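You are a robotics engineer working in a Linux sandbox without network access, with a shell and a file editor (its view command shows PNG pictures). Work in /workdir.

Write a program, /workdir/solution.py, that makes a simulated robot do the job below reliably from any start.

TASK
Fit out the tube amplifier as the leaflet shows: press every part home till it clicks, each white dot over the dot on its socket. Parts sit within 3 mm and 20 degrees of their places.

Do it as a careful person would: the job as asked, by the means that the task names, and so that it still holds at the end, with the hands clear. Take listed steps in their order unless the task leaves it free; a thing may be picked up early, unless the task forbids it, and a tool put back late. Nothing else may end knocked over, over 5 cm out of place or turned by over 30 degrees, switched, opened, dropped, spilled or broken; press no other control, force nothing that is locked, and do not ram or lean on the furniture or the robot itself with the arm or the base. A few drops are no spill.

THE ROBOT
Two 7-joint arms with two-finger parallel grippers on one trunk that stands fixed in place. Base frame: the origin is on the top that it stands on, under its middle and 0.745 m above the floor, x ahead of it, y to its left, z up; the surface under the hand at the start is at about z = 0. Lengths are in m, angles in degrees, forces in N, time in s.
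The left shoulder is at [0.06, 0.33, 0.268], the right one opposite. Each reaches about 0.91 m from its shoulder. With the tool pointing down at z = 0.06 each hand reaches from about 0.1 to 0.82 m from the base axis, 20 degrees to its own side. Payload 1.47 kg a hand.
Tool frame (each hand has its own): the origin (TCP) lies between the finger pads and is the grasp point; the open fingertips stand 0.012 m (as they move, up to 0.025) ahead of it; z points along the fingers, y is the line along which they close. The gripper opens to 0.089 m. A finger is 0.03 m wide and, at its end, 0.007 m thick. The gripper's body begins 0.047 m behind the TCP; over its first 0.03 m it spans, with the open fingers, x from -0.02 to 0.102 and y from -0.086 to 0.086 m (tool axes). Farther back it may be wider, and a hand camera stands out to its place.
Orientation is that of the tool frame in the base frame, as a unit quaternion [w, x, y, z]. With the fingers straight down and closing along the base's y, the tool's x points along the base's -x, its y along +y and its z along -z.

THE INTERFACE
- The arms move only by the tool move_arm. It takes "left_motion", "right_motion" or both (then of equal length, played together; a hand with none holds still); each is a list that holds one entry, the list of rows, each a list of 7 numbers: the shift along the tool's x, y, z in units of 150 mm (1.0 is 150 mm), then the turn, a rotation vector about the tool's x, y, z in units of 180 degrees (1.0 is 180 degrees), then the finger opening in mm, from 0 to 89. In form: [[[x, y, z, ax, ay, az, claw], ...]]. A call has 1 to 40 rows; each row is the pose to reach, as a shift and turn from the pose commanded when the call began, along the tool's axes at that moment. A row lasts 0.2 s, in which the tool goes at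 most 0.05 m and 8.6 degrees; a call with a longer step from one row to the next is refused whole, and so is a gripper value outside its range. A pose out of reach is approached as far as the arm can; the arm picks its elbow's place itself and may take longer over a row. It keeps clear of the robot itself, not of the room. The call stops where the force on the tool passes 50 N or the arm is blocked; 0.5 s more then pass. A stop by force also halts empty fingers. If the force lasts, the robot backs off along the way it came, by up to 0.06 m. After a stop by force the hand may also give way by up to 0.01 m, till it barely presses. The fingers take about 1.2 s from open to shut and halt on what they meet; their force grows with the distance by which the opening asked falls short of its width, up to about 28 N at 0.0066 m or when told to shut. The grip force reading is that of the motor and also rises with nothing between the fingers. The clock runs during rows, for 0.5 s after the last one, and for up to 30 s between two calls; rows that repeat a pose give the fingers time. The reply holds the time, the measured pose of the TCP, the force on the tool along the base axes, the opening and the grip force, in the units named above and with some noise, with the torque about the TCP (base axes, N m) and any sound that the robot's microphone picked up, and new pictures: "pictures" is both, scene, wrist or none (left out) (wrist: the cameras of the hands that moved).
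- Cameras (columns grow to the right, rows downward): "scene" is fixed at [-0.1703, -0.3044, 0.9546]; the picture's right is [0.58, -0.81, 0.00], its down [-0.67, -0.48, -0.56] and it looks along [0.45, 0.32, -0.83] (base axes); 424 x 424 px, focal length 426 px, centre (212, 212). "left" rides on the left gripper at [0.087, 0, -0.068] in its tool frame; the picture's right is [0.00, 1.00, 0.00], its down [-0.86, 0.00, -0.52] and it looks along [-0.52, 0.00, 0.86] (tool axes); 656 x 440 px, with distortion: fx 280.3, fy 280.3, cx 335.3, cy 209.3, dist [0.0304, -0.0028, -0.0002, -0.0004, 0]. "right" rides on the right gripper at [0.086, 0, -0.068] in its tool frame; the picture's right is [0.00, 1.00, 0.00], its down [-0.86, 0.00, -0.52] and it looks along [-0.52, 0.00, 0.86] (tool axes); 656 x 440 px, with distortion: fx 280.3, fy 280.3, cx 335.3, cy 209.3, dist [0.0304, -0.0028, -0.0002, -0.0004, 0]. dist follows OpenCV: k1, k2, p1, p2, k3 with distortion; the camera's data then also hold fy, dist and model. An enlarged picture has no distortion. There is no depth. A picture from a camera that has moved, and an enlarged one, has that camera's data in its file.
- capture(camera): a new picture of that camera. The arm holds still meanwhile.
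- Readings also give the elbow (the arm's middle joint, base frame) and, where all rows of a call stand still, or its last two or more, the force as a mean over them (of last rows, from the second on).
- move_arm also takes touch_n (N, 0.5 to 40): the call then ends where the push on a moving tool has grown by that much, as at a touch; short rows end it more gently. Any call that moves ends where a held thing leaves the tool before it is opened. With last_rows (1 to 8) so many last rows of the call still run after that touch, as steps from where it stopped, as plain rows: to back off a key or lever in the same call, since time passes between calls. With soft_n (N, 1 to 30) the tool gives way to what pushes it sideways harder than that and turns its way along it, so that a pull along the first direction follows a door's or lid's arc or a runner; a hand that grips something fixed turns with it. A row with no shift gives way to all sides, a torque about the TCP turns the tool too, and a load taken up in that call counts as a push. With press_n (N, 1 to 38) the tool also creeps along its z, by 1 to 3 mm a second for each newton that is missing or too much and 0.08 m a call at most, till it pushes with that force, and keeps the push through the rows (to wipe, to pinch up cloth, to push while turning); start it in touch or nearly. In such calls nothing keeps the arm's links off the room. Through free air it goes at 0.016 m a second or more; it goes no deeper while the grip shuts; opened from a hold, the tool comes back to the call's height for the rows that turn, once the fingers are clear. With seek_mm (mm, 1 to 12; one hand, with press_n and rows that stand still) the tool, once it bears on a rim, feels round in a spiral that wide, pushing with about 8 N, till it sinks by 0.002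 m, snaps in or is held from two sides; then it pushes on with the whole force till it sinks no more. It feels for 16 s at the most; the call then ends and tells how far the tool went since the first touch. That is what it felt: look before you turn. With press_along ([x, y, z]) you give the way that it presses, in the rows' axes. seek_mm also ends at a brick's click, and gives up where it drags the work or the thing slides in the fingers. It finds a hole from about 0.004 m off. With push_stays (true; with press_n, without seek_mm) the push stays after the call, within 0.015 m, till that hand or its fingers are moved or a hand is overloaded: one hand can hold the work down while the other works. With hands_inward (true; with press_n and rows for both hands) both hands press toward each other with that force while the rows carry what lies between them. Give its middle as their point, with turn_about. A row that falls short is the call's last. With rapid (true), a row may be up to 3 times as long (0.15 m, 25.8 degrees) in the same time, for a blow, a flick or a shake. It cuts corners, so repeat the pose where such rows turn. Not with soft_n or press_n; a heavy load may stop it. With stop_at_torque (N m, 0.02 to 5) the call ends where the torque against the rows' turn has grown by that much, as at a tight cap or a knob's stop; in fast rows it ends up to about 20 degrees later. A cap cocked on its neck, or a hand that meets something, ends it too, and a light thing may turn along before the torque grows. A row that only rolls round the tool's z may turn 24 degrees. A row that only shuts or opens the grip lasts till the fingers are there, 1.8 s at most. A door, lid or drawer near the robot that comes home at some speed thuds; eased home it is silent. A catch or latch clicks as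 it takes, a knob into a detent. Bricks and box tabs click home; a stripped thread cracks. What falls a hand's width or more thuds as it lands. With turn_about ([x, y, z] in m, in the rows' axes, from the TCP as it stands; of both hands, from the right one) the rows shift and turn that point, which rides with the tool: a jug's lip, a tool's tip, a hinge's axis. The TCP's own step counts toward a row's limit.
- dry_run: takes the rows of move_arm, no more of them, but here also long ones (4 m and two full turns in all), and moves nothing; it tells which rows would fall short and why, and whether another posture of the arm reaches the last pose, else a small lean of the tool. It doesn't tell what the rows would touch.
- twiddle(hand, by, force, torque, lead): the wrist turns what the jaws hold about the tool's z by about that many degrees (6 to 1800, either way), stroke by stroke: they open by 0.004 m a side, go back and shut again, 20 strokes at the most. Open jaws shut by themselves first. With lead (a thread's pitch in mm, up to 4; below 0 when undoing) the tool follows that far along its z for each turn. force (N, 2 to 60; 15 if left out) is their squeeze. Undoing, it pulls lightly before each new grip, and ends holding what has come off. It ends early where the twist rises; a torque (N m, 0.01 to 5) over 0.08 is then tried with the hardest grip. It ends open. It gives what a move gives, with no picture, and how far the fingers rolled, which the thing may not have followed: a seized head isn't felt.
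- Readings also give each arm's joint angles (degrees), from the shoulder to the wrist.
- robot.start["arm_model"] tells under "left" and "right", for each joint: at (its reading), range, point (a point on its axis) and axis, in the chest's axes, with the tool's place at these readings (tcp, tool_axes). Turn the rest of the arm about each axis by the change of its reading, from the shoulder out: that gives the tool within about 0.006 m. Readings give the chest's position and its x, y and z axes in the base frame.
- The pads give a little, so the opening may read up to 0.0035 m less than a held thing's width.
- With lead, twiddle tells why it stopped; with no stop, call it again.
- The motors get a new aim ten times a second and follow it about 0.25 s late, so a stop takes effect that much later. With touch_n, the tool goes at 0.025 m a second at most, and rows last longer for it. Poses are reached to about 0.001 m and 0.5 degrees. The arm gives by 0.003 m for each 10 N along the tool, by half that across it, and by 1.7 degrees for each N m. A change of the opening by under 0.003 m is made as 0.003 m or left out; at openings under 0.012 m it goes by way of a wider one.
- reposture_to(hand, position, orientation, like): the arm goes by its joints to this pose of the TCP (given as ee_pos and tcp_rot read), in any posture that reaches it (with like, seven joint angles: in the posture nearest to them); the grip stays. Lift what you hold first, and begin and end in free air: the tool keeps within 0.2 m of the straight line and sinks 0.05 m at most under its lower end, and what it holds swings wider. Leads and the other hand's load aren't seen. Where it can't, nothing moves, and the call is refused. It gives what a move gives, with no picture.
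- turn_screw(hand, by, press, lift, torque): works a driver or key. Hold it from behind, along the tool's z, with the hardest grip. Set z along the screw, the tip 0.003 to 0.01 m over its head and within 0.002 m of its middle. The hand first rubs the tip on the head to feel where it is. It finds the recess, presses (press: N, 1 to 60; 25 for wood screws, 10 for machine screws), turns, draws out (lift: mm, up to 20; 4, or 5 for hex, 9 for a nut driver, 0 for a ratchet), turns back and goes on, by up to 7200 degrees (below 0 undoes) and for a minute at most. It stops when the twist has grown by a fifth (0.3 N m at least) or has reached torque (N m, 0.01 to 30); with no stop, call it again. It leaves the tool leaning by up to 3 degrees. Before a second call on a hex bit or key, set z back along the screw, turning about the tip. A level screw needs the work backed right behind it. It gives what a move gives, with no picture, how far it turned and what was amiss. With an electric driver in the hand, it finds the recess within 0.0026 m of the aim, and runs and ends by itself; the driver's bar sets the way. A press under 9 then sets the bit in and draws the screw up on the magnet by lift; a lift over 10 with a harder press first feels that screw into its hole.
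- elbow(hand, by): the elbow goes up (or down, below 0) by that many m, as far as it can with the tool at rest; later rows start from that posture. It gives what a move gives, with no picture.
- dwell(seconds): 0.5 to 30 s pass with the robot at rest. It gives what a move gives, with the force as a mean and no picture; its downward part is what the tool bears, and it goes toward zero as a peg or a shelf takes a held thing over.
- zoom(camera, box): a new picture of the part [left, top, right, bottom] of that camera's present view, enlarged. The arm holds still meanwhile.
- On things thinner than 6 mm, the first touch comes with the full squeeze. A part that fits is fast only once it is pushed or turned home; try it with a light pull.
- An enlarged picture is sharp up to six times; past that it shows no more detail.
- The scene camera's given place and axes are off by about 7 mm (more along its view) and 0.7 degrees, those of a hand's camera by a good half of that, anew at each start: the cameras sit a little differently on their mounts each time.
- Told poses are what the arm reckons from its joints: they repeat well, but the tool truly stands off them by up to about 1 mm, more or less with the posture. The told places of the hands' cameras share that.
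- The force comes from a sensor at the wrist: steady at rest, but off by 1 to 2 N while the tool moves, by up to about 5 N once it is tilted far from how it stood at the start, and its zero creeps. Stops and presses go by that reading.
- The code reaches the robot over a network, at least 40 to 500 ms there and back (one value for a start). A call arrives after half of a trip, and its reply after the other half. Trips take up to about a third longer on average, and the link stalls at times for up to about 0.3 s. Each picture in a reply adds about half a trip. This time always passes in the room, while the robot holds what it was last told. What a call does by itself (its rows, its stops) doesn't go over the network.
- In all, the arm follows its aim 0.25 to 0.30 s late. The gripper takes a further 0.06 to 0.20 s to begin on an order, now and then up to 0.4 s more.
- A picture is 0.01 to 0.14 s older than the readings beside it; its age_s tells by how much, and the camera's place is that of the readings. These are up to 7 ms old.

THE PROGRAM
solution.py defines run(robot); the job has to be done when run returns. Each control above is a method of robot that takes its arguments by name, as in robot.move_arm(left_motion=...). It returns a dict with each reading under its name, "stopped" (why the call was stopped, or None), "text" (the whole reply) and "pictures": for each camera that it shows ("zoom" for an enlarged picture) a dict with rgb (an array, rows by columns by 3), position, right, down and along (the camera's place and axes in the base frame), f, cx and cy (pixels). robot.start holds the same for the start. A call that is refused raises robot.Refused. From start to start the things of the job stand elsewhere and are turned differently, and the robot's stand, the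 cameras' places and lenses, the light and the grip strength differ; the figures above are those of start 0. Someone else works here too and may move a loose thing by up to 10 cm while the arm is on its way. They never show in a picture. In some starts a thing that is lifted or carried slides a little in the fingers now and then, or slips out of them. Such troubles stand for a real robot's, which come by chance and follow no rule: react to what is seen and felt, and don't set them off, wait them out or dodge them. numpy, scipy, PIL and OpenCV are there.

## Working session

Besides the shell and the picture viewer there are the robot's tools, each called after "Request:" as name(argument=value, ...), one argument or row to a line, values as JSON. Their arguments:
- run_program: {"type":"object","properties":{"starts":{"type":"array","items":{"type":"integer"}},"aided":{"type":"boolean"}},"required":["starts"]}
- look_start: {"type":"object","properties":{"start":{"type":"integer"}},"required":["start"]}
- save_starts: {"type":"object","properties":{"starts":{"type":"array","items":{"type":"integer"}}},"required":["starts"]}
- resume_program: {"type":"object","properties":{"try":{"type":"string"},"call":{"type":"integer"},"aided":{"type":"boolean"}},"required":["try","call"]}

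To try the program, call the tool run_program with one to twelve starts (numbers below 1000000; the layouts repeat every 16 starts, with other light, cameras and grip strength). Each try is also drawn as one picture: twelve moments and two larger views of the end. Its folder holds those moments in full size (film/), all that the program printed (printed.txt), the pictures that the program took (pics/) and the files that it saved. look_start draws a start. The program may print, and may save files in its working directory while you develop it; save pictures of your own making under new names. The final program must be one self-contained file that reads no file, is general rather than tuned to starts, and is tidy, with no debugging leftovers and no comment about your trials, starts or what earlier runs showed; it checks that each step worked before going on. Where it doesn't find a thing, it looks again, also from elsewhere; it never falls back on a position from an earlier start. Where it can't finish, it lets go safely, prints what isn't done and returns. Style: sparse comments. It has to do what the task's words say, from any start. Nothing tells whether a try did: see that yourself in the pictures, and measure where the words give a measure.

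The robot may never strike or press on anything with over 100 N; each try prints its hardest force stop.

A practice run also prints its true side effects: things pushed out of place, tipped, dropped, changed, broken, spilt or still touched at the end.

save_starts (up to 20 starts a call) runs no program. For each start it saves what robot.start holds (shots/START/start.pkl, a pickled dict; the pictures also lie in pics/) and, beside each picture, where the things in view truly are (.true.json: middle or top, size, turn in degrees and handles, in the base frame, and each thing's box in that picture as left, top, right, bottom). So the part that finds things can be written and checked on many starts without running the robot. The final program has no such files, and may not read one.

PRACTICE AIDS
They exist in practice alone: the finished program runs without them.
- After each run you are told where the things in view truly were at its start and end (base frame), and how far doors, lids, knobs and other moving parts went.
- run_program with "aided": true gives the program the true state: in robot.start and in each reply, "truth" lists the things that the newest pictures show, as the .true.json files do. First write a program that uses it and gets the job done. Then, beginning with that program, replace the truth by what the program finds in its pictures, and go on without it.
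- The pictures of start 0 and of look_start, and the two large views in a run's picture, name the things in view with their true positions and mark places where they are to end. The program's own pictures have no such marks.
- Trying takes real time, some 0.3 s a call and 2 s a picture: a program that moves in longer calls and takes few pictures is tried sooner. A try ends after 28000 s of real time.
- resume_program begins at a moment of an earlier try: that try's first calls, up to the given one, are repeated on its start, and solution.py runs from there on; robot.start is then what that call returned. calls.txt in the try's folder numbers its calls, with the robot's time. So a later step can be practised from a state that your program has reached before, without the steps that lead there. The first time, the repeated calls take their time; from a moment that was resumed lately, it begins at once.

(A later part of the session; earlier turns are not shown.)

Request:
run_program(
  starts=[192,193,194,195,196,197,198,199,200,201,202,203],
)

```text
start 192: the program ran to its end; ended at 2114 s after 1346 calls; force stops 0; side effects: none; picture: runs/040_start192/film.png
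truly, at the start (base frame, m): tube amplifier chassis middle [0.297, 0.159, 0.059], turned 177.0 degrees; black power tube middle [0.42, 0.554, 0.06], turned -82.0 degrees; black power tube middle [0.37, 0.578, 0.024], turned 15.0 degrees; black power tube middle [0.42, 0.422, 0.06], turned -60.0 degrees; black power tube middle [0.263, 0.341, 0.026], turned -132.0 degrees; brown rectifier tube middle [0.266, 0.47, 0.029], turned 137.0 degrees; blue capacitor middle [0.276, 0.557, 0.026], turned 54.0 degrees; blue capacitor middle [0.36, 0.291, 0.016], turned -73.0 degrees; small radio tube middle [0.347, -0.285, 0.02], turned -171.0 degrees; tube shield middle [0.331, -0.05, 0.024], turned -7.0 degrees; small radio tube middle [0.367, -0.119, 0.021], turned 121.0 degrees; tube shield middle [0.464, -0.132, 0.024], turned 8.0 degrees; small radio tube middle [0.285, -0.13, 0.021], turned 150.0 degrees; tube shield middle [0.572, -0.269, 0.014], turned 2.0 degrees; amplifier knob middle [0.22, -0.156, 0.019], turned -129.0 degrees; amplifier knob middle [0.271, -0.028, 0.019], turned -24.0 degrees
truly, at the end (base frame, m): tube amplifier chassis middle [0.297, 0.159, 0.059], turned 177.0 degrees; black power tube middle [0.241, 0.155, 0.094], turned 175.0 degrees; black power tube middle [0.353, 0.148, 0.094], turned 177.0 degrees; black power tube middle [0.404, 0.145, 0.094], turned 179.0 degrees; black power tube middle [0.189, 0.158, 0.094], turned 176.0 degrees; brown rectifier tube middle [0.297, 0.152, 0.099], turned 177.0 degrees; blue capacitor middle [0.19, 0.21, 0.082], turned 176.0 degrees; blue capacitor middle [0.409, 0.197, 0.082], turned -179.0 degrees; tube shield middle [0.245, 0.203, 0.077], turned 151.0 degrees; tube shield middle [0.3,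 0.199, 0.077], turned 148.0 degrees; tube shield middle [0.354, 0.196, 0.077], turned 134.0 degrees; amplifier knob middle [0.357, 0.238, 0.057], turned 18.0 degrees; amplifier knob middle [0.302, 0.241, 0.057], turned 77.0 degrees; amplifier knob middle [0.247, 0.245, 0.057], turned -55.0 degrees; pilot lamp jewel middle [0.192, 0.251, 0.057], turned 138.0 degrees; first tube amplifier parts board middle [0.335, 0.455, 0.011], turned -90.0 degrees
Setback: the capacitor has moved
Setback: the capacitor is not where it was
Setback: the right hand stopped short
Setback: the right hand stopped short
Setback: the right hand stopped short
Setback: the right hand stopped short
Setback: the right hand stopped short
Setback: the right hand stopped short
Setback: the capacitor sits askew in the fingers
Every part is pressed home.

start 193: the program ran to its end; ended at 1952 s after 1274 calls; force stops 0; side effects: none; picture: runs/040_start193/film.png
truly, at the start (base frame, m): tube amplifier chassis middle [0.282, 0.137, 0.059], turned -91.0 degrees; black power tube middle [0.577, 0.525, 0.016], turned -179.0 degrees; black power tube middle [0.42, 0.488, 0.06], turned -115.0 degrees; black power tube middle [0.417, 0.38, 0.037], turned 90.0 degrees; black power tube middle [0.501, 0.392, 0.017], turned -23.0 degrees; brown rectifier tube middle [0.295, 0.356, 0.029], turned 11.0 degrees; blue capacitor middle [0.335, 0.535, 0.048], turned -68.0 degrees; blue capacitor middle [0.289, 0.521, 0.026], turned 20.0 degrees; small radio tube middle [0.306, -0.19, 0.021], turned -176.0 degrees; tube shield middle [0.569, -0.201, 0.014], turned 179.0 degrees; small radio tube middle [0.459, -0.003, 0.011], turned -1.0 degrees; tube shield middle [0.347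, -0.109, 0.024], turned -55.0 degrees; small radio tube middle [0.39, -0.118, 0.021], turned 180.0 degrees; tube shield middle [0.344, -0.26, 0.024], turned -56.0 degrees; amplifier knob middle [0.227, -0.135, 0.019], turned -179.0 degrees; amplifier knob middle [0.276, -0.126, 0.019], turned 169.0 degrees
truly, at the end (base frame, m): tube amplifier chassis middle [0.282, 0.137, 0.059], turned -91.0 degrees; black power tube middle [0.289, 0.081, 0.094], turned -85.0 degrees; black power tube middle [0.291, 0.245, 0.094], turned -88.0 degrees; black power tube middle [0.288, 0.029, 0.094], turned -94.0 degrees; black power tube middle [0.29, 0.193, 0.094], turned -90.0 degrees; brown rectifier tube middle [0.29, 0.137, 0.099], turned -89.0 degrees; blue capacitor middle [0.236, 0.027, 0.082], turned -93.0 degrees; blue capacitor middle [0.239, 0.247, 0.082], turned -92.0 degrees; tube shield middle [0.242, 0.192, 0.077], turned -148.0 degrees; tube shield middle [0.242, 0.137, 0.077], turned -86.0 degrees; tube shield middle [0.241, 0.082, 0.077], turned 115.0 degrees; amplifier knob middle [0.199, 0.083, 0.057], turned 66.0 degrees; amplifier knob middle [0.2, 0.193, 0.057], turned 17.0 degrees; amplifier knob middle [0.2, 0.138, 0.057], turned 33.0 degrees; pilot lamp jewel middle [0.195, 0.028, 0.057], turned 3.0 degrees; first tube amplifier parts board middle [0.335, 0.455, 0.011], turned -90.0 degrees
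Setback: the rectifier tube does not go into its socket
Setback: the power tube does not go into its socket
Setback: the fingers did not close on the knob as they should
Every part is pressed home.

start 194: the program ran to its end; ended at 1814 s after 1295 calls; force stops 0; side effects: none; picture: runs/040_start194/film.png
truly, at the start (base frame, m): tube amplifier chassis middle [0.315, -0.05, 0.059], turned -90.0 degrees; black power tube middle [0.416, 0.376, 0.06], turned -80.0 degrees; black power tube middle [0.414, 0.257, 0.036], turned 95.0 degrees; black power tube middle [0.322, 0.148, 0.026], turned 90.0 degrees; black power tube middle [0.28, 0.224, 0.026], turned -167.0 degrees; brown rectifier tube middle [0.524, 0.284, 0.019], turned -18.0 degrees; blue capacitor middle [0.549, 0.186, 0.017], turned 141.0 degrees; blue capacitor middle [0.267, 0.344, 0.027], turned 118.0 degrees; small radio tube middle [0.456, -0.297, 0.02], turned -151.0 degrees; tube shield middle [0.289, -0.229, 0.024], turned 108.0 degrees; small radio tube middle [0.422, -0.23, 0.02], turned -127.0 degrees; tube shield middle [0.293, -0.304, 0.024], turned 98.0 degrees; small radio tube middle [0.466, -0.247, 0.02], turned 33.0 degrees; tube shield middle [0.336, -0.356, 0.024], turned 104.0 degrees; amplifier knob middle [0.198, -0.245, 0.019], turned -147.0 degrees; amplifier knob middle [0.229, -0.317, 0.019], turned -21.0 degrees
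truly, at the end (base frame, m): tube amplifier chassis middle [0.315, -0.05, 0.059], turned -90.0 degrees; black power tube middle [0.323, 0.058, 0.094], turned -88.0 degrees; black power tube middle [0.323, -0.158, 0.094], turned -89.0 degrees; black power tube middle [0.323, -0.106, 0.094], turned -86.0 degrees; black power tube middle [0.323, 0.006, 0.094], turned -94.0 degrees; brown rectifier tube middle [0.323, -0.05, 0.099], turned -92.0 degrees; blue capacitor middle [0.27, 0.06, 0.082], turned -87.0 degrees; blue capacitor middle [0.271, -0.16, 0.082], turned -87.0 degrees; small radio tube middle [0.275, -0.104, 0.077], turned 85.0 degrees; tube shield middle [0.275, -0.05, 0.077], turned 17.0 degrees; small radio tube middle [0.275, -0.05, 0.077], turned 135.0 degrees; tube shield middle [0.275, 0.005, 0.077], turned 39.0 degrees; small radio tube middle [0.275, 0.005, 0.077], turned 55.0 degrees; tube shield middle [0.275, -0.105, 0.077], turned 14.0 degrees; amplifier knob middle [0.233, -0.05, 0.057], turned 98.0 degrees; amplifier knob middle [0.233, 0.005, 0.057], turned -145.0 degrees
Setback: the capacitor slipped out of the fingers
Setback: the chassis or a board is not where it was
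Setback: the chassis or a board is not where it was
Setback: the left hand stopped short
Every part is pressed home.

start 195: the program ran to its end; ended at 2278 s after 1202 calls; force stops 0; side effects: none; picture: runs/040_start195/film.png
truly, at the start (base frame, m): tube amplifier chassis middle [0.309, 0.107, 0.059], turned 8.0 degrees; black power tube middle [0.457, 0.534, 0.025], turned 142.0 degrees; black power tube middle [0.469, 0.44, 0.025], turned 144.0 degrees; black power tube middle [0.42, 0.372, 0.06], turned -60.0 degrees; black power tube middle [0.416, 0.304, 0.037], turned -86.0 degrees; brown rectifier tube middle [0.287, 0.419, 0.029], turned -29.0 degrees; blue capacitor middle [0.377, 0.433, 0.027], turned 174.0 degrees; blue capacitor middle [0.293, 0.289, 0.027], turned 56.0 degrees; small radio tube middle [0.319, -0.316, 0.021], turned 69.0 degrees; tube shield middle [0.396, -0.062, 0.019], turned -149.0 degrees; small radio tube middle [0.484, -0.145, 0.017], turned 39.0 degrees; tube shield middle [0.299, -0.213, 0.024], turned -67.0 degrees; small radio tube middle [0.317, -0.272, 0.021], turned 128.0 degrees; tube shield middle [0.364, -0.25, 0.024], turned 172.0 degrees; amplifier knob middle [0.176, -0.189, 0.009], turned -145.0 degrees; amplifier knob middle [0.188, -0.266, 0.014], turned -81.0 degrees
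truly, at the end (base frame, m): tube amplifier chassis middle [0.309, 0.107, 0.059], turned 8.0 degrees; black power tube middle [0.253, 0.107, 0.094], turned 6.0 degrees; black power tube middle [0.201, 0.1, 0.094], turned 6.0 degrees; black power tube middle [0.415, 0.131, 0.094], turned 7.0 degrees; black power tube middle [0.364, 0.123, 0.094], turned 9.0 degrees; brown rectifier tube middle [0.308, 0.115, 0.099], turned 11.0 degrees; blue capacitor middle [0.207, 0.048, 0.082], turned 8.0 degrees; blue capacitor middle [0.425, 0.08, 0.082], turned 7.0 degrees; tube shield middle [0.315, 0.068, 0.077], turned 35.0 degrees; small radio tube middle [0.37, 0.076, 0.077], turned -142.0 degrees; tube shield middle [0.37, 0.076, 0.077], turned -157.0 degrees; tube shield middle [0.261, 0.06, 0.077], turned 83.0 degrees; amplifier knob middle [0.267, 0.018, 0.057], turned 137.0 degrees; amplifier knob middle [0.376, 0.034, 0.057], turned -139.0 degrees; amplifier knob middle [0.321, 0.026, 0.057], turned 55.0 degrees; pilot lamp jewel middle [0.431, 0.039, 0.057], turned 30.0 degrees
Every part is pressed home.

start 196: the program ran to its end; ended at 2083 s after 1297 calls; force stops 0; side effects: none; picture: runs/040_start196/film.png
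truly, at the start (base frame, m): tube amplifier chassis middle [0.21, 0.125, 0.059], turned -174.0 degrees; black power tube middle [0.411, 0.505, 0.026], turned -177.0 degrees; black power tube middle [0.365, 0.433, 0.06], turned -117.0 degrees; black power tube middle [0.502, 0.42, 0.016], turned -168.0 degrees; black power tube middle [0.36, 0.301, 0.06], turned -98.0 degrees; brown rectifier tube middle [0.231, 0.431, 0.029], turned -159.0 degrees; blue capacitor middle [0.306, 0.632, 0.017], turned -101.0 degrees; blue capacitor middle [0.224, 0.332, 0.027], turned 164.0 degrees; small radio tube middle [0.419, -0.138, 0.02], turned -180.0 degrees; tube shield middle [0.244, -0.179, 0.024], turned -162.0 degrees; small radio tube middle [0.292, 0.01, 0.01], turned 95.0 degrees; tube shield middle [0.321, -0.302, 0.024], turned -38.0 degrees; small radio tube middle [0.31, -0.204, 0.02], turned 167.0 degrees; tube shield middle [0.249, -0.333, 0.024], turned 22.0 degrees; amplifier knob middle [0.128, -0.11, 0.012], turned 109.0 degrees; amplifier knob middle [0.175, -0.205, 0.019], turned 177.0 degrees
truly, at the end (base frame, m): tube amplifier chassis middle [0.21, 0.125, 0.059], turned -174.0 degrees; black power tube middle [0.267, 0.123, 0.094], turned -175.0 degrees; black power tube middle [0.103, 0.105, 0.094], turned 179.0 degrees; black power tube middle [0.155, 0.111, 0.094], turned -171.0 degrees; black power tube middle [0.318, 0.129, 0.094], turned -172.0 degrees; brown rectifier tube middle [0.211, 0.117, 0.099], turned -176.0 degrees; blue capacitor middle [0.314, 0.18, 0.082], turned -178.0 degrees; blue capacitor middle [0.096, 0.157, 0.082], turned -172.0 degrees; tube shield middle [0.26, 0.171, 0.077], turned 169.0 degrees; tube shield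 middle [0.151, 0.159, 0.077], turned 29.0 degrees; tube shield middle [0.206, 0.165, 0.077], turned -137.0 degrees; amplifier knob middle [0.201, 0.207, 0.057], turned 25.0 degrees; amplifier knob middle [0.256, 0.212, 0.057], turned -27.0 degrees; amplifier knob middle [0.146, 0.201, 0.057], turned -4.0 degrees; pilot lamp jewel middle [0.091, 0.198, 0.057], turned -156.0 degrees; first tube amplifier parts board middle [0.278, 0.404, 0.011], turned -92.0 degrees
Setback: the rectifier tube does not go into its socket
Every part is pressed home.

start 197: the program ran to its end; ended at 1772 s after 1215 calls; force stops 0; side effects: none; picture: runs/040_start197/film.png
truly, at the start (base frame, m): tube amplifier chassis middle [0.295, 0.149, 0.059], turned -92.0 degrees; black power tube middle [0.505, 0.511, 0.017], turned -99.0 degrees; black power tube middle [0.572, 0.417, 0.016], turned -10.0 degrees; black power tube middle [0.31, 0.326, 0.026], turned 86.0 degrees; black power tube middle [0.33, 0.453, 0.036], turned 83.0 degrees; brown rectifier tube middle [0.254, 0.401, 0.029], turned 167.0 degrees; blue capacitor middle [0.239, 0.554, 0.027], turned 173.0 degrees; blue capacitor middle [0.462, 0.248, 0.016], turned 114.0 degrees; small radio tube middle [0.54, -0.162, 0.011], turned -172.0 degrees; tube shield middle [0.358, -0.034, 0.024], turned 61.0 degrees; small radio tube middle [0.292, -0.13, 0.021], turned 122.0 degrees; tube shield middle [0.477, -0.112, 0.023], turned 69.0 degrees; small radio tube middle [0.456, -0.063, 0.02], turned -8.0 degrees; tube shield middle [0.377, -0.109, 0.024], turned 14.0 degrees; amplifier knob middle [0.248, -0.03, 0.019], turned -109.0 degrees; amplifier knob middle [0.152, -0.081, 0.009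], turned 97.0 degrees
truly, at the end (base frame, m): tube amplifier chassis middle [0.295, 0.149, 0.059], turned -92.0 degrees; black power tube middle [0.301, 0.093, 0.094], turned -89.0 degrees; black power tube middle [0.305, 0.205, 0.094], turned -87.0 degrees; black power tube middle [0.306, 0.257, 0.094], turned -91.0 degrees; black power tube middle [0.3, 0.041, 0.094], turned -92.0 degrees; brown rectifier tube middle [0.303, 0.149, 0.099], turned -88.0 degrees; blue capacitor middle [0.254, 0.26, 0.082], turned -93.0 degrees; blue capacitor middle [0.247, 0.041, 0.082], turned -91.0 degrees; tube shield middle [0.253, 0.095, 0.077], turned -158.0 degrees; tube shield middle [0.255, 0.15, 0.077], turned 52.0 degrees; tube shield middle [0.257, 0.205, 0.077], turned -150.0 degrees; amplifier knob middle [0.211, 0.096, 0.057], turned -161.0 degrees; amplifier knob middle [0.213, 0.151, 0.057], turned -31.0 degrees; amplifier knob middle [0.215, 0.206, 0.057], turned 50.0 degrees; pilot lamp jewel middle [0.207, 0.041, 0.057], turned -29.0 degrees; first tube amplifier parts board middle [0.324, 0.453, 0.011], turned -92.0 degrees
Setback: the shield sits askew in the fingers
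Every part is pressed home.

start 198: the program ran to its end; ended at 1820 s after 1197 calls; force stops 0; side effects: none; picture: runs/040_start198/film.png
truly, at the start (base frame, m): tube amplifier chassis middle [0.283, 0.053, 0.059], turned -92.0 degrees; black power tube middle [0.367, 0.46, 0.06], turned -85.0 degrees; black power tube middle [0.556, 0.287, 0.016], turned -15.0 degrees; black power tube middle [0.318, 0.294, 0.058], turned -47.0 degrees; black power tube middle [0.459, 0.17, 0.016], turned -88.0 degrees; brown rectifier tube middle [0.493, 0.427, 0.019], turned 155.0 degrees; blue capacitor middle [0.281, 0.445, 0.048], turned -71.0 degrees; blue capacitor middle [0.509, 0.316, 0.016], turned -42.0 degrees; small radio tube middle [0.36, -0.112, 0.017], turned 54.0 degrees; tube shield middle [0.46, -0.221, 0.024], turned -5.0 degrees; small radio tube middle [0.49, -0.31, 0.015], turned -45.0 degrees; tube shield middle [0.379, -0.278, 0.024], turned 12.0 degrees; small radio tube middle [0.469, -0.154, 0.02], turned 80.0 degrees; tube shield middle [0.31, -0.31, 0.024], turned -4.0 degrees; amplifier knob middle [0.237, -0.141, 0.019], turned 31.0 degrees; amplifier knob middle [0.162, -0.256, 0.009], turned -44.0 degrees
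truly, at the end (base frame, m): tube amplifier chassis middle [0.283, 0.053, 0.059], turned -92.0 degrees; black power tube middle [0.288, -0.055, 0.094], turned -91.0 degrees; black power tube middle [0.289, -0.003, 0.094], turned -91.0 degrees; black power tube middle [0.294, 0.161, 0.094], turned -93.0 degrees; black power tube middle [0.292, 0.109, 0.094], turned -91.0 degrees; brown rectifier tube middle [0.291, 0.053, 0.099], turned -96.0 degrees; blue capacitor middle [0.236, -0.055, 0.082], turned -93.0 degrees; blue capacitor middle [0.242, 0.164, 0.082], turned -90.0 degrees; tube shield middle [0.241, -0.001, 0.077], turned 127.0 degrees; tube shield middle [0.243, 0.054, 0.077], turned 78.0 degrees; small radio tube middle [0.241, -0.001, 0.077], turned -176.0 degrees; tube shield middle [0.244, 0.109, 0.077], turned 90.0 degrees; amplifier knob middle [0.201, 0.055, 0.057], turned -59.0 degrees; amplifier knob middle [0.202, 0.11, 0.057], turned -117.0 degrees; amplifier knob middle [0.199, 0.0, 0.057], turned 12.0 degrees; pilot lamp jewel middle [0.195, -0.055, 0.057], turned -139.0 degrees
Setback: the fingers met something beside the pilot jewel
Setback: the left hand stopped short
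Setback: the right hand has no clear way to its goal
Every part is pressed home.

start 199: the program ran to its end; ended at 2014 s after 1315 calls; force stops 0; side effects: none; picture: runs/040_start199/film.png
truly, at the start (base frame, m): tube amplifier chassis middle [0.238, 0.006, 0.059], turned -90.0 degrees; black power tube middle [0.528, 0.298, 0.016], turned -1.0 degrees; black power tube middle [0.245, 0.348, 0.026], turned -5.0 degrees; black power tube middle [0.33, 0.238, 0.026], turned -6.0 degrees; black power tube middle [0.222, 0.42, 0.026], turned 111.0 degrees; brown rectifier tube middle [0.362, 0.519, 0.019], turned -124.0 degrees; blue capacitor middle [0.439, 0.393, 0.024], turned 1.0 degrees; blue capacitor middle [0.269, 0.178, 0.027], turned 92.0 degrees; small radio tube middle [0.294, -0.162, 0.017], turned 122.0 degrees; tube shield middle [0.474, -0.306, 0.014], turned -11.0 degrees; small radio tube middle [0.349, -0.158, 0.016], turned 49.0 degrees; tube shield middle [0.439, -0.414, 0.021], turned -1.0 degrees; small radio tube middle [0.251, -0.282, 0.02], turned -169.0 degrees; tube shield middle [0.281, -0.341, 0.024], turned -177.0 degrees; amplifier knob middle [0.22, -0.226, 0.019], turned 139.0 degrees; amplifier knob middle [0.174, -0.233, 0.019], turned -72.0 degrees
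truly, at the end (base frame, m): tube amplifier chassis middle [0.238, 0.005, 0.059], turned -89.0 degrees; black power tube middle [0.247, -0.102, 0.094], turned -92.0 degrees; black power tube middle [0.245, 0.062, 0.094], turned -91.0 degrees; black power tube middle [0.246, -0.05, 0.094], turned -91.0 degrees; black power tube middle [0.245, 0.114, 0.094], turned -91.0 degrees; brown rectifier tube middle [0.246, 0.006, 0.099], turned -93.0 degrees; blue capacitor middle [0.195, -0.105, 0.082], turned -90.0 degrees; blue capacitor middle [0.193, 0.115, 0.082], turned -88.0 degrees; tube shield middle [0.197, 0.06, 0.077], turned -59.0 degrees; tube shield middle [0.198, -0.05, 0.077], turned 130.0 degrees; tube shield middle [0.198, 0.005, 0.077], turned 167.0 degrees; amplifier knob middle [0.155, 0.06, 0.057], turned 162.0 degrees; amplifier knob middle [0.156, -0.05, 0.057], turned 52.0 degrees; pilot lamp jewel middle [0.154, -0.105, 0.057], turned 59.0 degrees; first tube amplifier parts board middle [0.285, 0.305, 0.011], turned -90.0 degrees; second tube amplifier parts board middle [0.285, -0.305, 0.011], turned -90.0 degrees
Setback: the right hand has no clear way to its goal
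Setback: the left hand stopped short
Setback: the left hand has no clear way to its goal
Setback: the right hand has no clear way to its goal
Every part is pressed home.

start 200: the program ran to its end; ended at 2454 s after 1405 calls; force stops 0; side effects: none; picture: runs/040_start200/film.png
truly, at the start (base frame, m): tube amplifier chassis middle [0.206, -0.033, 0.059], turned 180.0 degrees; black power tube middle [0.224, 0.184, 0.026], turned 52.0 degrees; black power tube middle [0.369, 0.317, 0.037], turned -96.0 degrees; black power tube middle [0.224, 0.09, 0.016], turned -92.0 degrees; black power tube middle [0.366, 0.157, 0.06], turned -98.0 degrees; brown rectifier tube middle [0.18, 0.268, 0.029], turned -89.0 degrees; blue capacitor middle [0.228, 0.375, 0.027], turned -109.0 degrees; blue capacitor middle [0.387, 0.065, 0.017], turned -99.0 degrees; small radio tube middle [0.34, -0.351, 0.021], turned -1.0 degrees; tube shield middle [0.416, -0.465, 0.024], turned 108.0 degrees; small radio tube middle [0.273, -0.159, 0.011], turned -56.0 degrees; tube shield middle [0.185, -0.173, 0.014], turned -32.0 degrees; small radio tube middle [0.253, -0.341, 0.02], turned -23.0 degrees; tube shield middle [0.249, -0.455, 0.024], turned -114.0 degrees; amplifier knob middle [0.178, -0.291, 0.019], turned -113.0 degrees; amplifier knob middle [0.18, -0.345, 0.019], turned -177.0 degrees
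truly, at the end (base frame, m): tube amplifier chassis middle [0.206, -0.033, 0.059], turned 180.0 degrees; black power tube middle [0.15, -0.041, 0.094], turned 175.0 degrees; black power tube middle [0.262, -0.042, 0.094], turned 177.0 degrees; black power tube middle [0.098, -0.041, 0.094], turned -179.0 degrees; black power tube middle [0.314, -0.042, 0.094], turned 179.0 degrees; brown rectifier tube middle [0.206, -0.041, 0.099], turned -179.0 degrees; blue capacitor middle [0.097, 0.011, 0.082], turned -180.0 degrees; blue capacitor middle [0.316, 0.01, 0.082], turned -179.0 degrees; tube shield middle [0.261, 0.006, 0.077], turned 105.0 degrees; tube shield middle [0.151, 0.007, 0.077], turned 164.0 degrees; tube shield middle [0.206, 0.007, 0.077], turned 147.0 degrees; amplifier knob middle [0.207, 0.049, 0.057], turned -81.0 degrees; amplifier knob middle [0.152, 0.049, 0.057], turned 14.0 degrees; amplifier knob middle [0.262, 0.048, 0.057], turned 20.0 degrees; pilot lamp jewel middle [0.097, 0.052, 0.057], turned 102.0 degrees; second tube amplifier parts board middle [0.288, -0.354, 0.011], turned -90.0 degrees
Setback: the power tube has moved
Setback: the power tube is not where it was
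Setback: the fingers met something beside the power tube
Setback: the capacitor does not go into its socket
Setback: the knob slipped out of the fingers
Setback: the right hand has no clear way to its goal
Every part is pressed home.

start 201: the program ran to its end; ended at 2145 s after 1253 calls; force stops 0; side effects: none; picture: runs/040_start201/film.png
truly, at the start (base frame, m): tube amplifier chassis middle [0.315, 0.15, 0.059], turned -90.0 degrees; black power tube middle [0.399, 0.699, 0.016], turned 62.0 degrees; black power tube middle [0.561, 0.637, 0.016], turned -150.0 degrees; black power tube middle [0.58, 0.547, 0.016], turned 35.0 degrees; black power tube middle [0.448, 0.28, 0.015], turned -133.0 degrees; brown rectifier tube middle [0.274, 0.489, 0.029], turned -60.0 degrees; blue capacitor middle [0.277, 0.577, 0.027], turned 63.0 degrees; blue capacitor middle [0.38, 0.372, 0.027], turned 20.0 degrees; small radio tube middle [0.457, -0.063, 0.021], turned 174.0 degrees; tube shield middle [0.467, -0.161, 0.024], turned -19.0 degrees; small radio tube middle [0.512, -0.294, 0.011], turned 149.0 degrees; tube shield middle [0.371, -0.143, 0.024], turned -145.0 degrees; small radio tube middle [0.389, -0.274, 0.02], turned -154.0 degrees; tube shield middle [0.366, -0.215, 0.024], turned -122.0 degrees; amplifier knob middle [0.192, -0.013, 0.012], turned 9.0 degrees; amplifier knob middle [0.277, -0.123, 0.019], turned 120.0 degrees
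truly, at the end (base frame, m): tube amplifier chassis middle [0.315, 0.15, 0.059], turned -90.0 degrees; black power tube middle [0.323, 0.094, 0.094], turned -95.0 degrees; black power tube middle [0.323, 0.258, 0.094], turned -91.0 degrees; black power tube middle [0.323, 0.042, 0.094], turned -86.0 degrees; black power tube middle [0.323, 0.206, 0.094], turned -87.0 degrees; brown rectifier tube middle [0.323, 0.15, 0.099], turned -87.0 degrees; blue capacitor middle [0.271, 0.04, 0.082], turned -92.0 degrees; blue capacitor middle [0.271, 0.26, 0.082], turned -88.0 degrees; tube shield middle [0.275, 0.095, 0.077], turned 93.0 degrees; tube shield middle [0.275, 0.205, 0.077], turned 116.0 degrees; small radio tube middle [0.275, 0.095, 0.077], turned 113.0 degrees; tube shield middle [0.275, 0.15, 0.077], turned -65.0 degrees; amplifier knob middle [0.233, 0.205, 0.057], turned -90.0 degrees; amplifier knob middle [0.233, 0.15, 0.057], turned 4.0 degrees; amplifier knob middle [0.233, 0.095, 0.057], turned -80.0 degrees; pilot lamp jewel middle [0.23, 0.04, 0.057], turned -58.0 degrees
Setback: the power tube slipped out of the fingers
Setback: the shield sits askew in the fingers
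Setback: the left hand has no clear way to its goal
Setback: the right hand has no clear way to its goal
Every part is pressed home.

start 202: the program ran to its end; ended at 1845 s after 1324 calls; force stops 0; side effects: none; picture: runs/040_start202/film.png
truly, at the start (base frame, m): tube amplifier chassis middle [0.251, -0.005, 0.059], turned -92.0 degrees; black power tube middle [0.325, 0.218, 0.025], turned -177.0 degrees; black power tube middle [0.537, 0.299, 0.016], turned 15.0 degrees; black power tube middle [0.503, 0.497, 0.016], turned -141.0 degrees; black power tube middle [0.461, 0.231, 0.02], turned 84.0 degrees; brown rectifier tube middle [0.225, 0.347, 0.029], turned 161.0 degrees; blue capacitor middle [0.328, 0.343, 0.026], turned 5.0 degrees; small radio tube middle [0.335, -0.187, 0.02], turned 116.0 degrees; tube shield middle [0.227, -0.246, 0.024], turned -157.0 degrees; small radio tube middle [0.4, -0.391, 0.02], turned 178.0 degrees; small radio tube middle [0.41, -0.318, 0.02], turned -162.0 degrees; tube shield middle [0.31, -0.254, 0.024], turned -135.0 degrees; amplifier knob middle [0.167, -0.247, 0.019], turned -132.0 degrees; amplifier knob middle [0.23, -0.184, 0.019], turned 130.0 degrees; amplifier knob middle [0.244, -0.358, 0.019], turned 21.0 degrees; tube amplifier leaflet middle [0.545, 0.0, 0.133], turned -90.0 degrees
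truly, at the end (base frame, m): tube amplifier chassis middle [0.251, -0.005, 0.059], turned -92.0 degrees; black power tube middle [0.258, -0.061, 0.094], turned -90.0 degrees; black power tube middle [0.256, -0.113, 0.094], turned -89.0 degrees; black power tube middle [0.263, 0.103, 0.094], turned -96.0 degrees; black power tube middle [0.261, 0.051, 0.094], turned -91.0 degrees; brown rectifier tube middle [0.259, -0.005, 0.099], turned -91.0 degrees; blue capacitor middle [0.204, -0.114, 0.082], turned -86.0 degrees; blue capacitor middle [0.211, 0.106, 0.082], turned -91.0 degrees; tube shield middle [0.21, -0.059, 0.077], turned -139.0 degrees; small radio tube middle [0.21, -0.059, 0.077], turned 154.0 degrees; tube shield middle [0.213, 0.051, 0.077], turned 72.0 degrees; small radio tube middle [0.211, -0.004, 0.077], turned 33.0 degrees; tube shield middle [0.211, -0.004, 0.077], turned -42.0 degrees; amplifier knob middle [0.171, 0.053, 0.057], turned 154.0 degrees; amplifier knob middle [0.169, -0.002, 0.057], turned 25.0 degrees; amplifier knob middle [0.168, -0.057, 0.057], turned -170.0 degrees
Setback: the small tube sits askew in the fingers
Setback: the left hand has no clear way to its goal
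Every part is pressed home.

start 203: the program ran to its end; ended at 1804 s after 1194 calls; force stops 0; side effects: none; picture: runs/040_start203/film.png
truly, at the start (base frame, m): tube amplifier chassis middle [0.236, 0.108, 0.059], turned 2.0 degrees; black power tube middle [0.244, 0.365, 0.025], turned 2.0 degrees; black power tube middle [0.228, 0.455, 0.026], turned 152.0 degrees; black power tube middle [0.37, 0.372, 0.06], turned -60.0 degrees; black power tube middle [0.414, 0.237, 0.015], turned -45.0 degrees; brown rectifier tube middle [0.488, 0.489, 0.019], turned 136.0 degrees; blue capacitor middle [0.328, 0.5, 0.027], turned -2.0 degrees; blue capacitor middle [0.324, 0.404, 0.026], turned -179.0 degrees; small radio tube middle [0.407, -0.25, 0.02], turned -11.0 degrees; tube shield middle [0.297, -0.221, 0.024], turned -1.0 degrees; small radio tube middle [0.327, -0.28, 0.02], turned 149.0 degrees; tube shield middle [0.334, -0.066, 0.024], turned -6.0 degrees; small radio tube middle [0.451, -0.163, 0.01], turned 4.0 degrees; tube shield middle [0.226, -0.176, 0.024], turned -167.0 degrees; amplifier knob middle [0.172, -0.176, 0.019], turned 37.0 degrees; amplifier knob middle [0.164, -0.088, 0.019], turned -102.0 degrees
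truly, at the end (base frame, m): tube amplifier chassis middle [0.236, 0.108, 0.059], turned 2.0 degrees; black power tube middle [0.18, 0.114, 0.094], turned 4.0 degrees; black power tube middle [0.292, 0.118, 0.094], turned 1.0 degrees; black power tube middle [0.128, 0.112, 0.094], turned -1.0 degrees; black power tube middle [0.344, 0.12, 0.094], turned 4.0 degrees; brown rectifier tube middle [0.236, 0.116, 0.099], turned 0.0 degrees; blue capacitor middle [0.128, 0.06, 0.082], turned 8.0 degrees; blue capacitor middle [0.348, 0.068, 0.082], turned 0.0 degrees; small radio tube middle [0.293, 0.07, 0.077], turned 136.0 degrees; tube shield middle [0.183, 0.066, 0.077], turned 180.0 degrees; tube shield middle [0.293, 0.07, 0.077], turned 142.0 degrees; tube shield middle [0.238, 0.068, 0.077], turned -145.0 degrees; amplifier knob middle [0.239, 0.026, 0.057], turned 149.0 degrees; amplifier knob middle [0.294, 0.028, 0.057], turned 17.0 degrees; amplifier knob middle [0.184, 0.024, 0.057], turned 51.0 degrees; pilot lamp jewel middle [0.349, 0.027, 0.057], turned -1.0 degrees
Setback: the left hand has no clear way to its goal
Every part is pressed home.
```

```bash
cd /workdir; export OMP_NUM_THREADS=1; cmp solution.py tmp/final040.py && echo same; cat tmp/ends.py; python3 tmp/ends.py 040
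```

```text
same
"""python3 tmp/ends.py RUN : last film frame of each start, side by side"""
import cv2,numpy as np,glob,sys
ims=[]
for d in sorted(glob.glob(f'/workdir/runs/{sys.argv[1]}_start*')):
    im=cv2.imread(sorted(glob.glob(d+'/film/*'))[-1]); h,w=im.shape[:2]; im=cv2.resize(im[int(.12*h):int(.8*h),int(.14*w):int(.9*w)],(456,408),interpolation=cv2.INTER_CUBIC)
    cv2.putText(im,d.split('start')[-1],(6,28),0,.9,(0,255,0),2); ims.append(im)
ims+=[0*ims[0]]*(-len(ims)%4); cv2.imwrite('/workdir/tmp/o.png',np.vstack([np.hstack(ims[i:i+4]) for i in range(0,len(ims),4)]))
```

View /workdir/tmp/o.png

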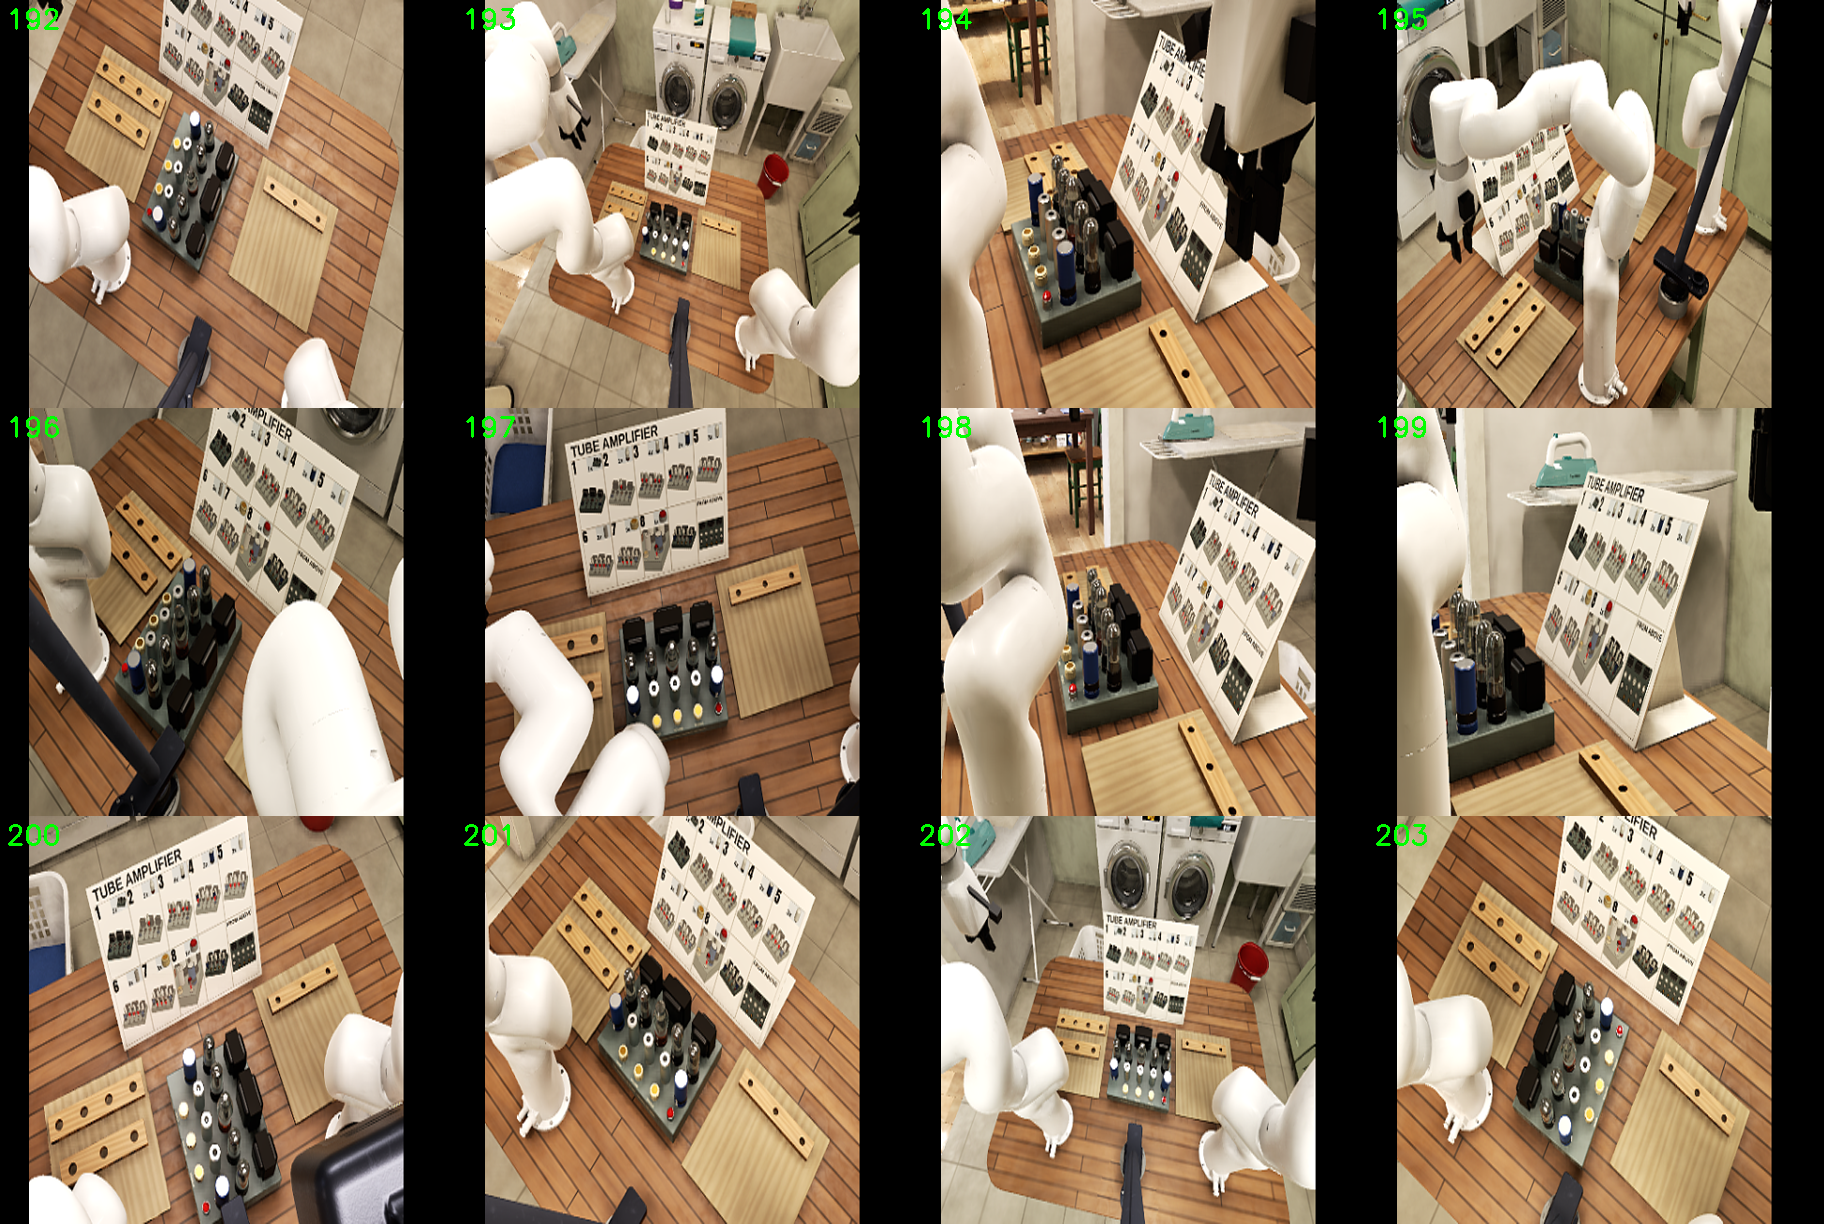

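```bash
cd /workdir; ls runs/040_start199 runs/040_start199/film; ls runs/040_start199/pics | tail -12; head -c 900 runs/040_start192/calls.txt; echo; grep -n "refused\|short\|stopped" runs/040_start192/calls.txt | grep -v "touch" | head -30; cat tmp/fin.py
```

```text
runs/040_start199:
calls.txt
film
film.png
pics
printed.txt
solution.py

runs/040_start199/film:
00_0s.png
01_53s.png
02_107s.png
03_201s.png
04_316s.png
05_489s.png
06_707s.png
07_873s.png
08_1077s.png
09_1397s.png
10_1717s.png
11_2014s.png
954_right.json
954_right.png
963_right.json
963_right.png
965_right.json
965_right.png
967_right.json
967_right.png
971_left.json
971_left.png
973_left.json
973_left.png
1 2.5 s reposture_to
2 6.4 s reposture_to
3 6.6 s capture
4 8.4 s reposture_to
5 8.6 s capture
6 10.3 s reposture_to
7 10.6 s capture
8 12.7 s reposture_to
9 12.9 s capture
10 14.7 s reposture_to
11 14.9 s capture
12 17.2 s reposture_to
13 17.4 s capture
14 19.3 s reposture_to
15 19.5 s capture
16 21.8 s reposture_to
17 22.0 s capture
18 25.0 s reposture_to
19 25.2 s capture
20 27.6 s reposture_to
21 30.5 s reposture_to
22 30.7 s capture
23 33.2 s reposture_to
24 33.4 s capture
25 35.8 s reposture_to
26 36.0 s capture
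27 38.1 s reposture_to
28 38.3 s capture
29 40.1 s reposture_to
30 40.3 s capture
31 43.4 s reposture_to
32 43.6 s capture
33 45.5 s reposture_to
34 45.7 s capture
35 48.0 s reposture_to
36 48.2 s capture
37 51.2 s reposture_to
38 51.4 s capture
39 58.5 s reposture_to
40 59.4 s move_arm
41 59.6 s capture
42 63.3 s reposture_to
43 63.5 s capture
44 71.7 s reposture_to
45 73.
"""offline helpers for runs of the final build (pics/ + calls.txt)"""
import sys; sys.path.insert(0,'/workdir')
from rv import *
import glob, json
from PIL import Image
def pics(run,lo=1,hi=9999):
    out=[]
    for f in glob.glob(f'/workdir/runs/{run}/pics/*.json'):
        n,h=f.split('/')[-1][:-5].split('_')[:2]; n=int(n)-1
        if lo<=n<=hi and h!='scene': out.append((n,h,f))
    return sorted(out)
def load(run,lo,hi,trim=None):
    V=[]
    for n,h,f in pics(run,lo,hi):
        d=json.load(open(f)); d['rgb']=np.array(Image.open(f[:-4]+'png').convert('RGB')); v=View(d,h); v.n=n
        if trim: v.pose=v.told@trim[h]
        V.append(study(v))
    return V
def bench(run):
    class Rb: Refused=KeyboardInterrupt
    rb=Rb(); rb.start=pickle.load(open(f'/workdir/shots/{int(run.split("start")[1])%16}/start.pkl','rb')); return Job(rb)
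def resurvey(J,V):
    B=J.bench; B.fixtures=find_fixtures(V); J.true_up(B.fixtures,V,(16,10,6,4)); B.loose=B.parts_in(V,B.loose); J.true_up(B.fixtures+B.loose,V,(5,3,3))
    return [sum(p.kind is k for p in B.loose) for k in KINDS]
```

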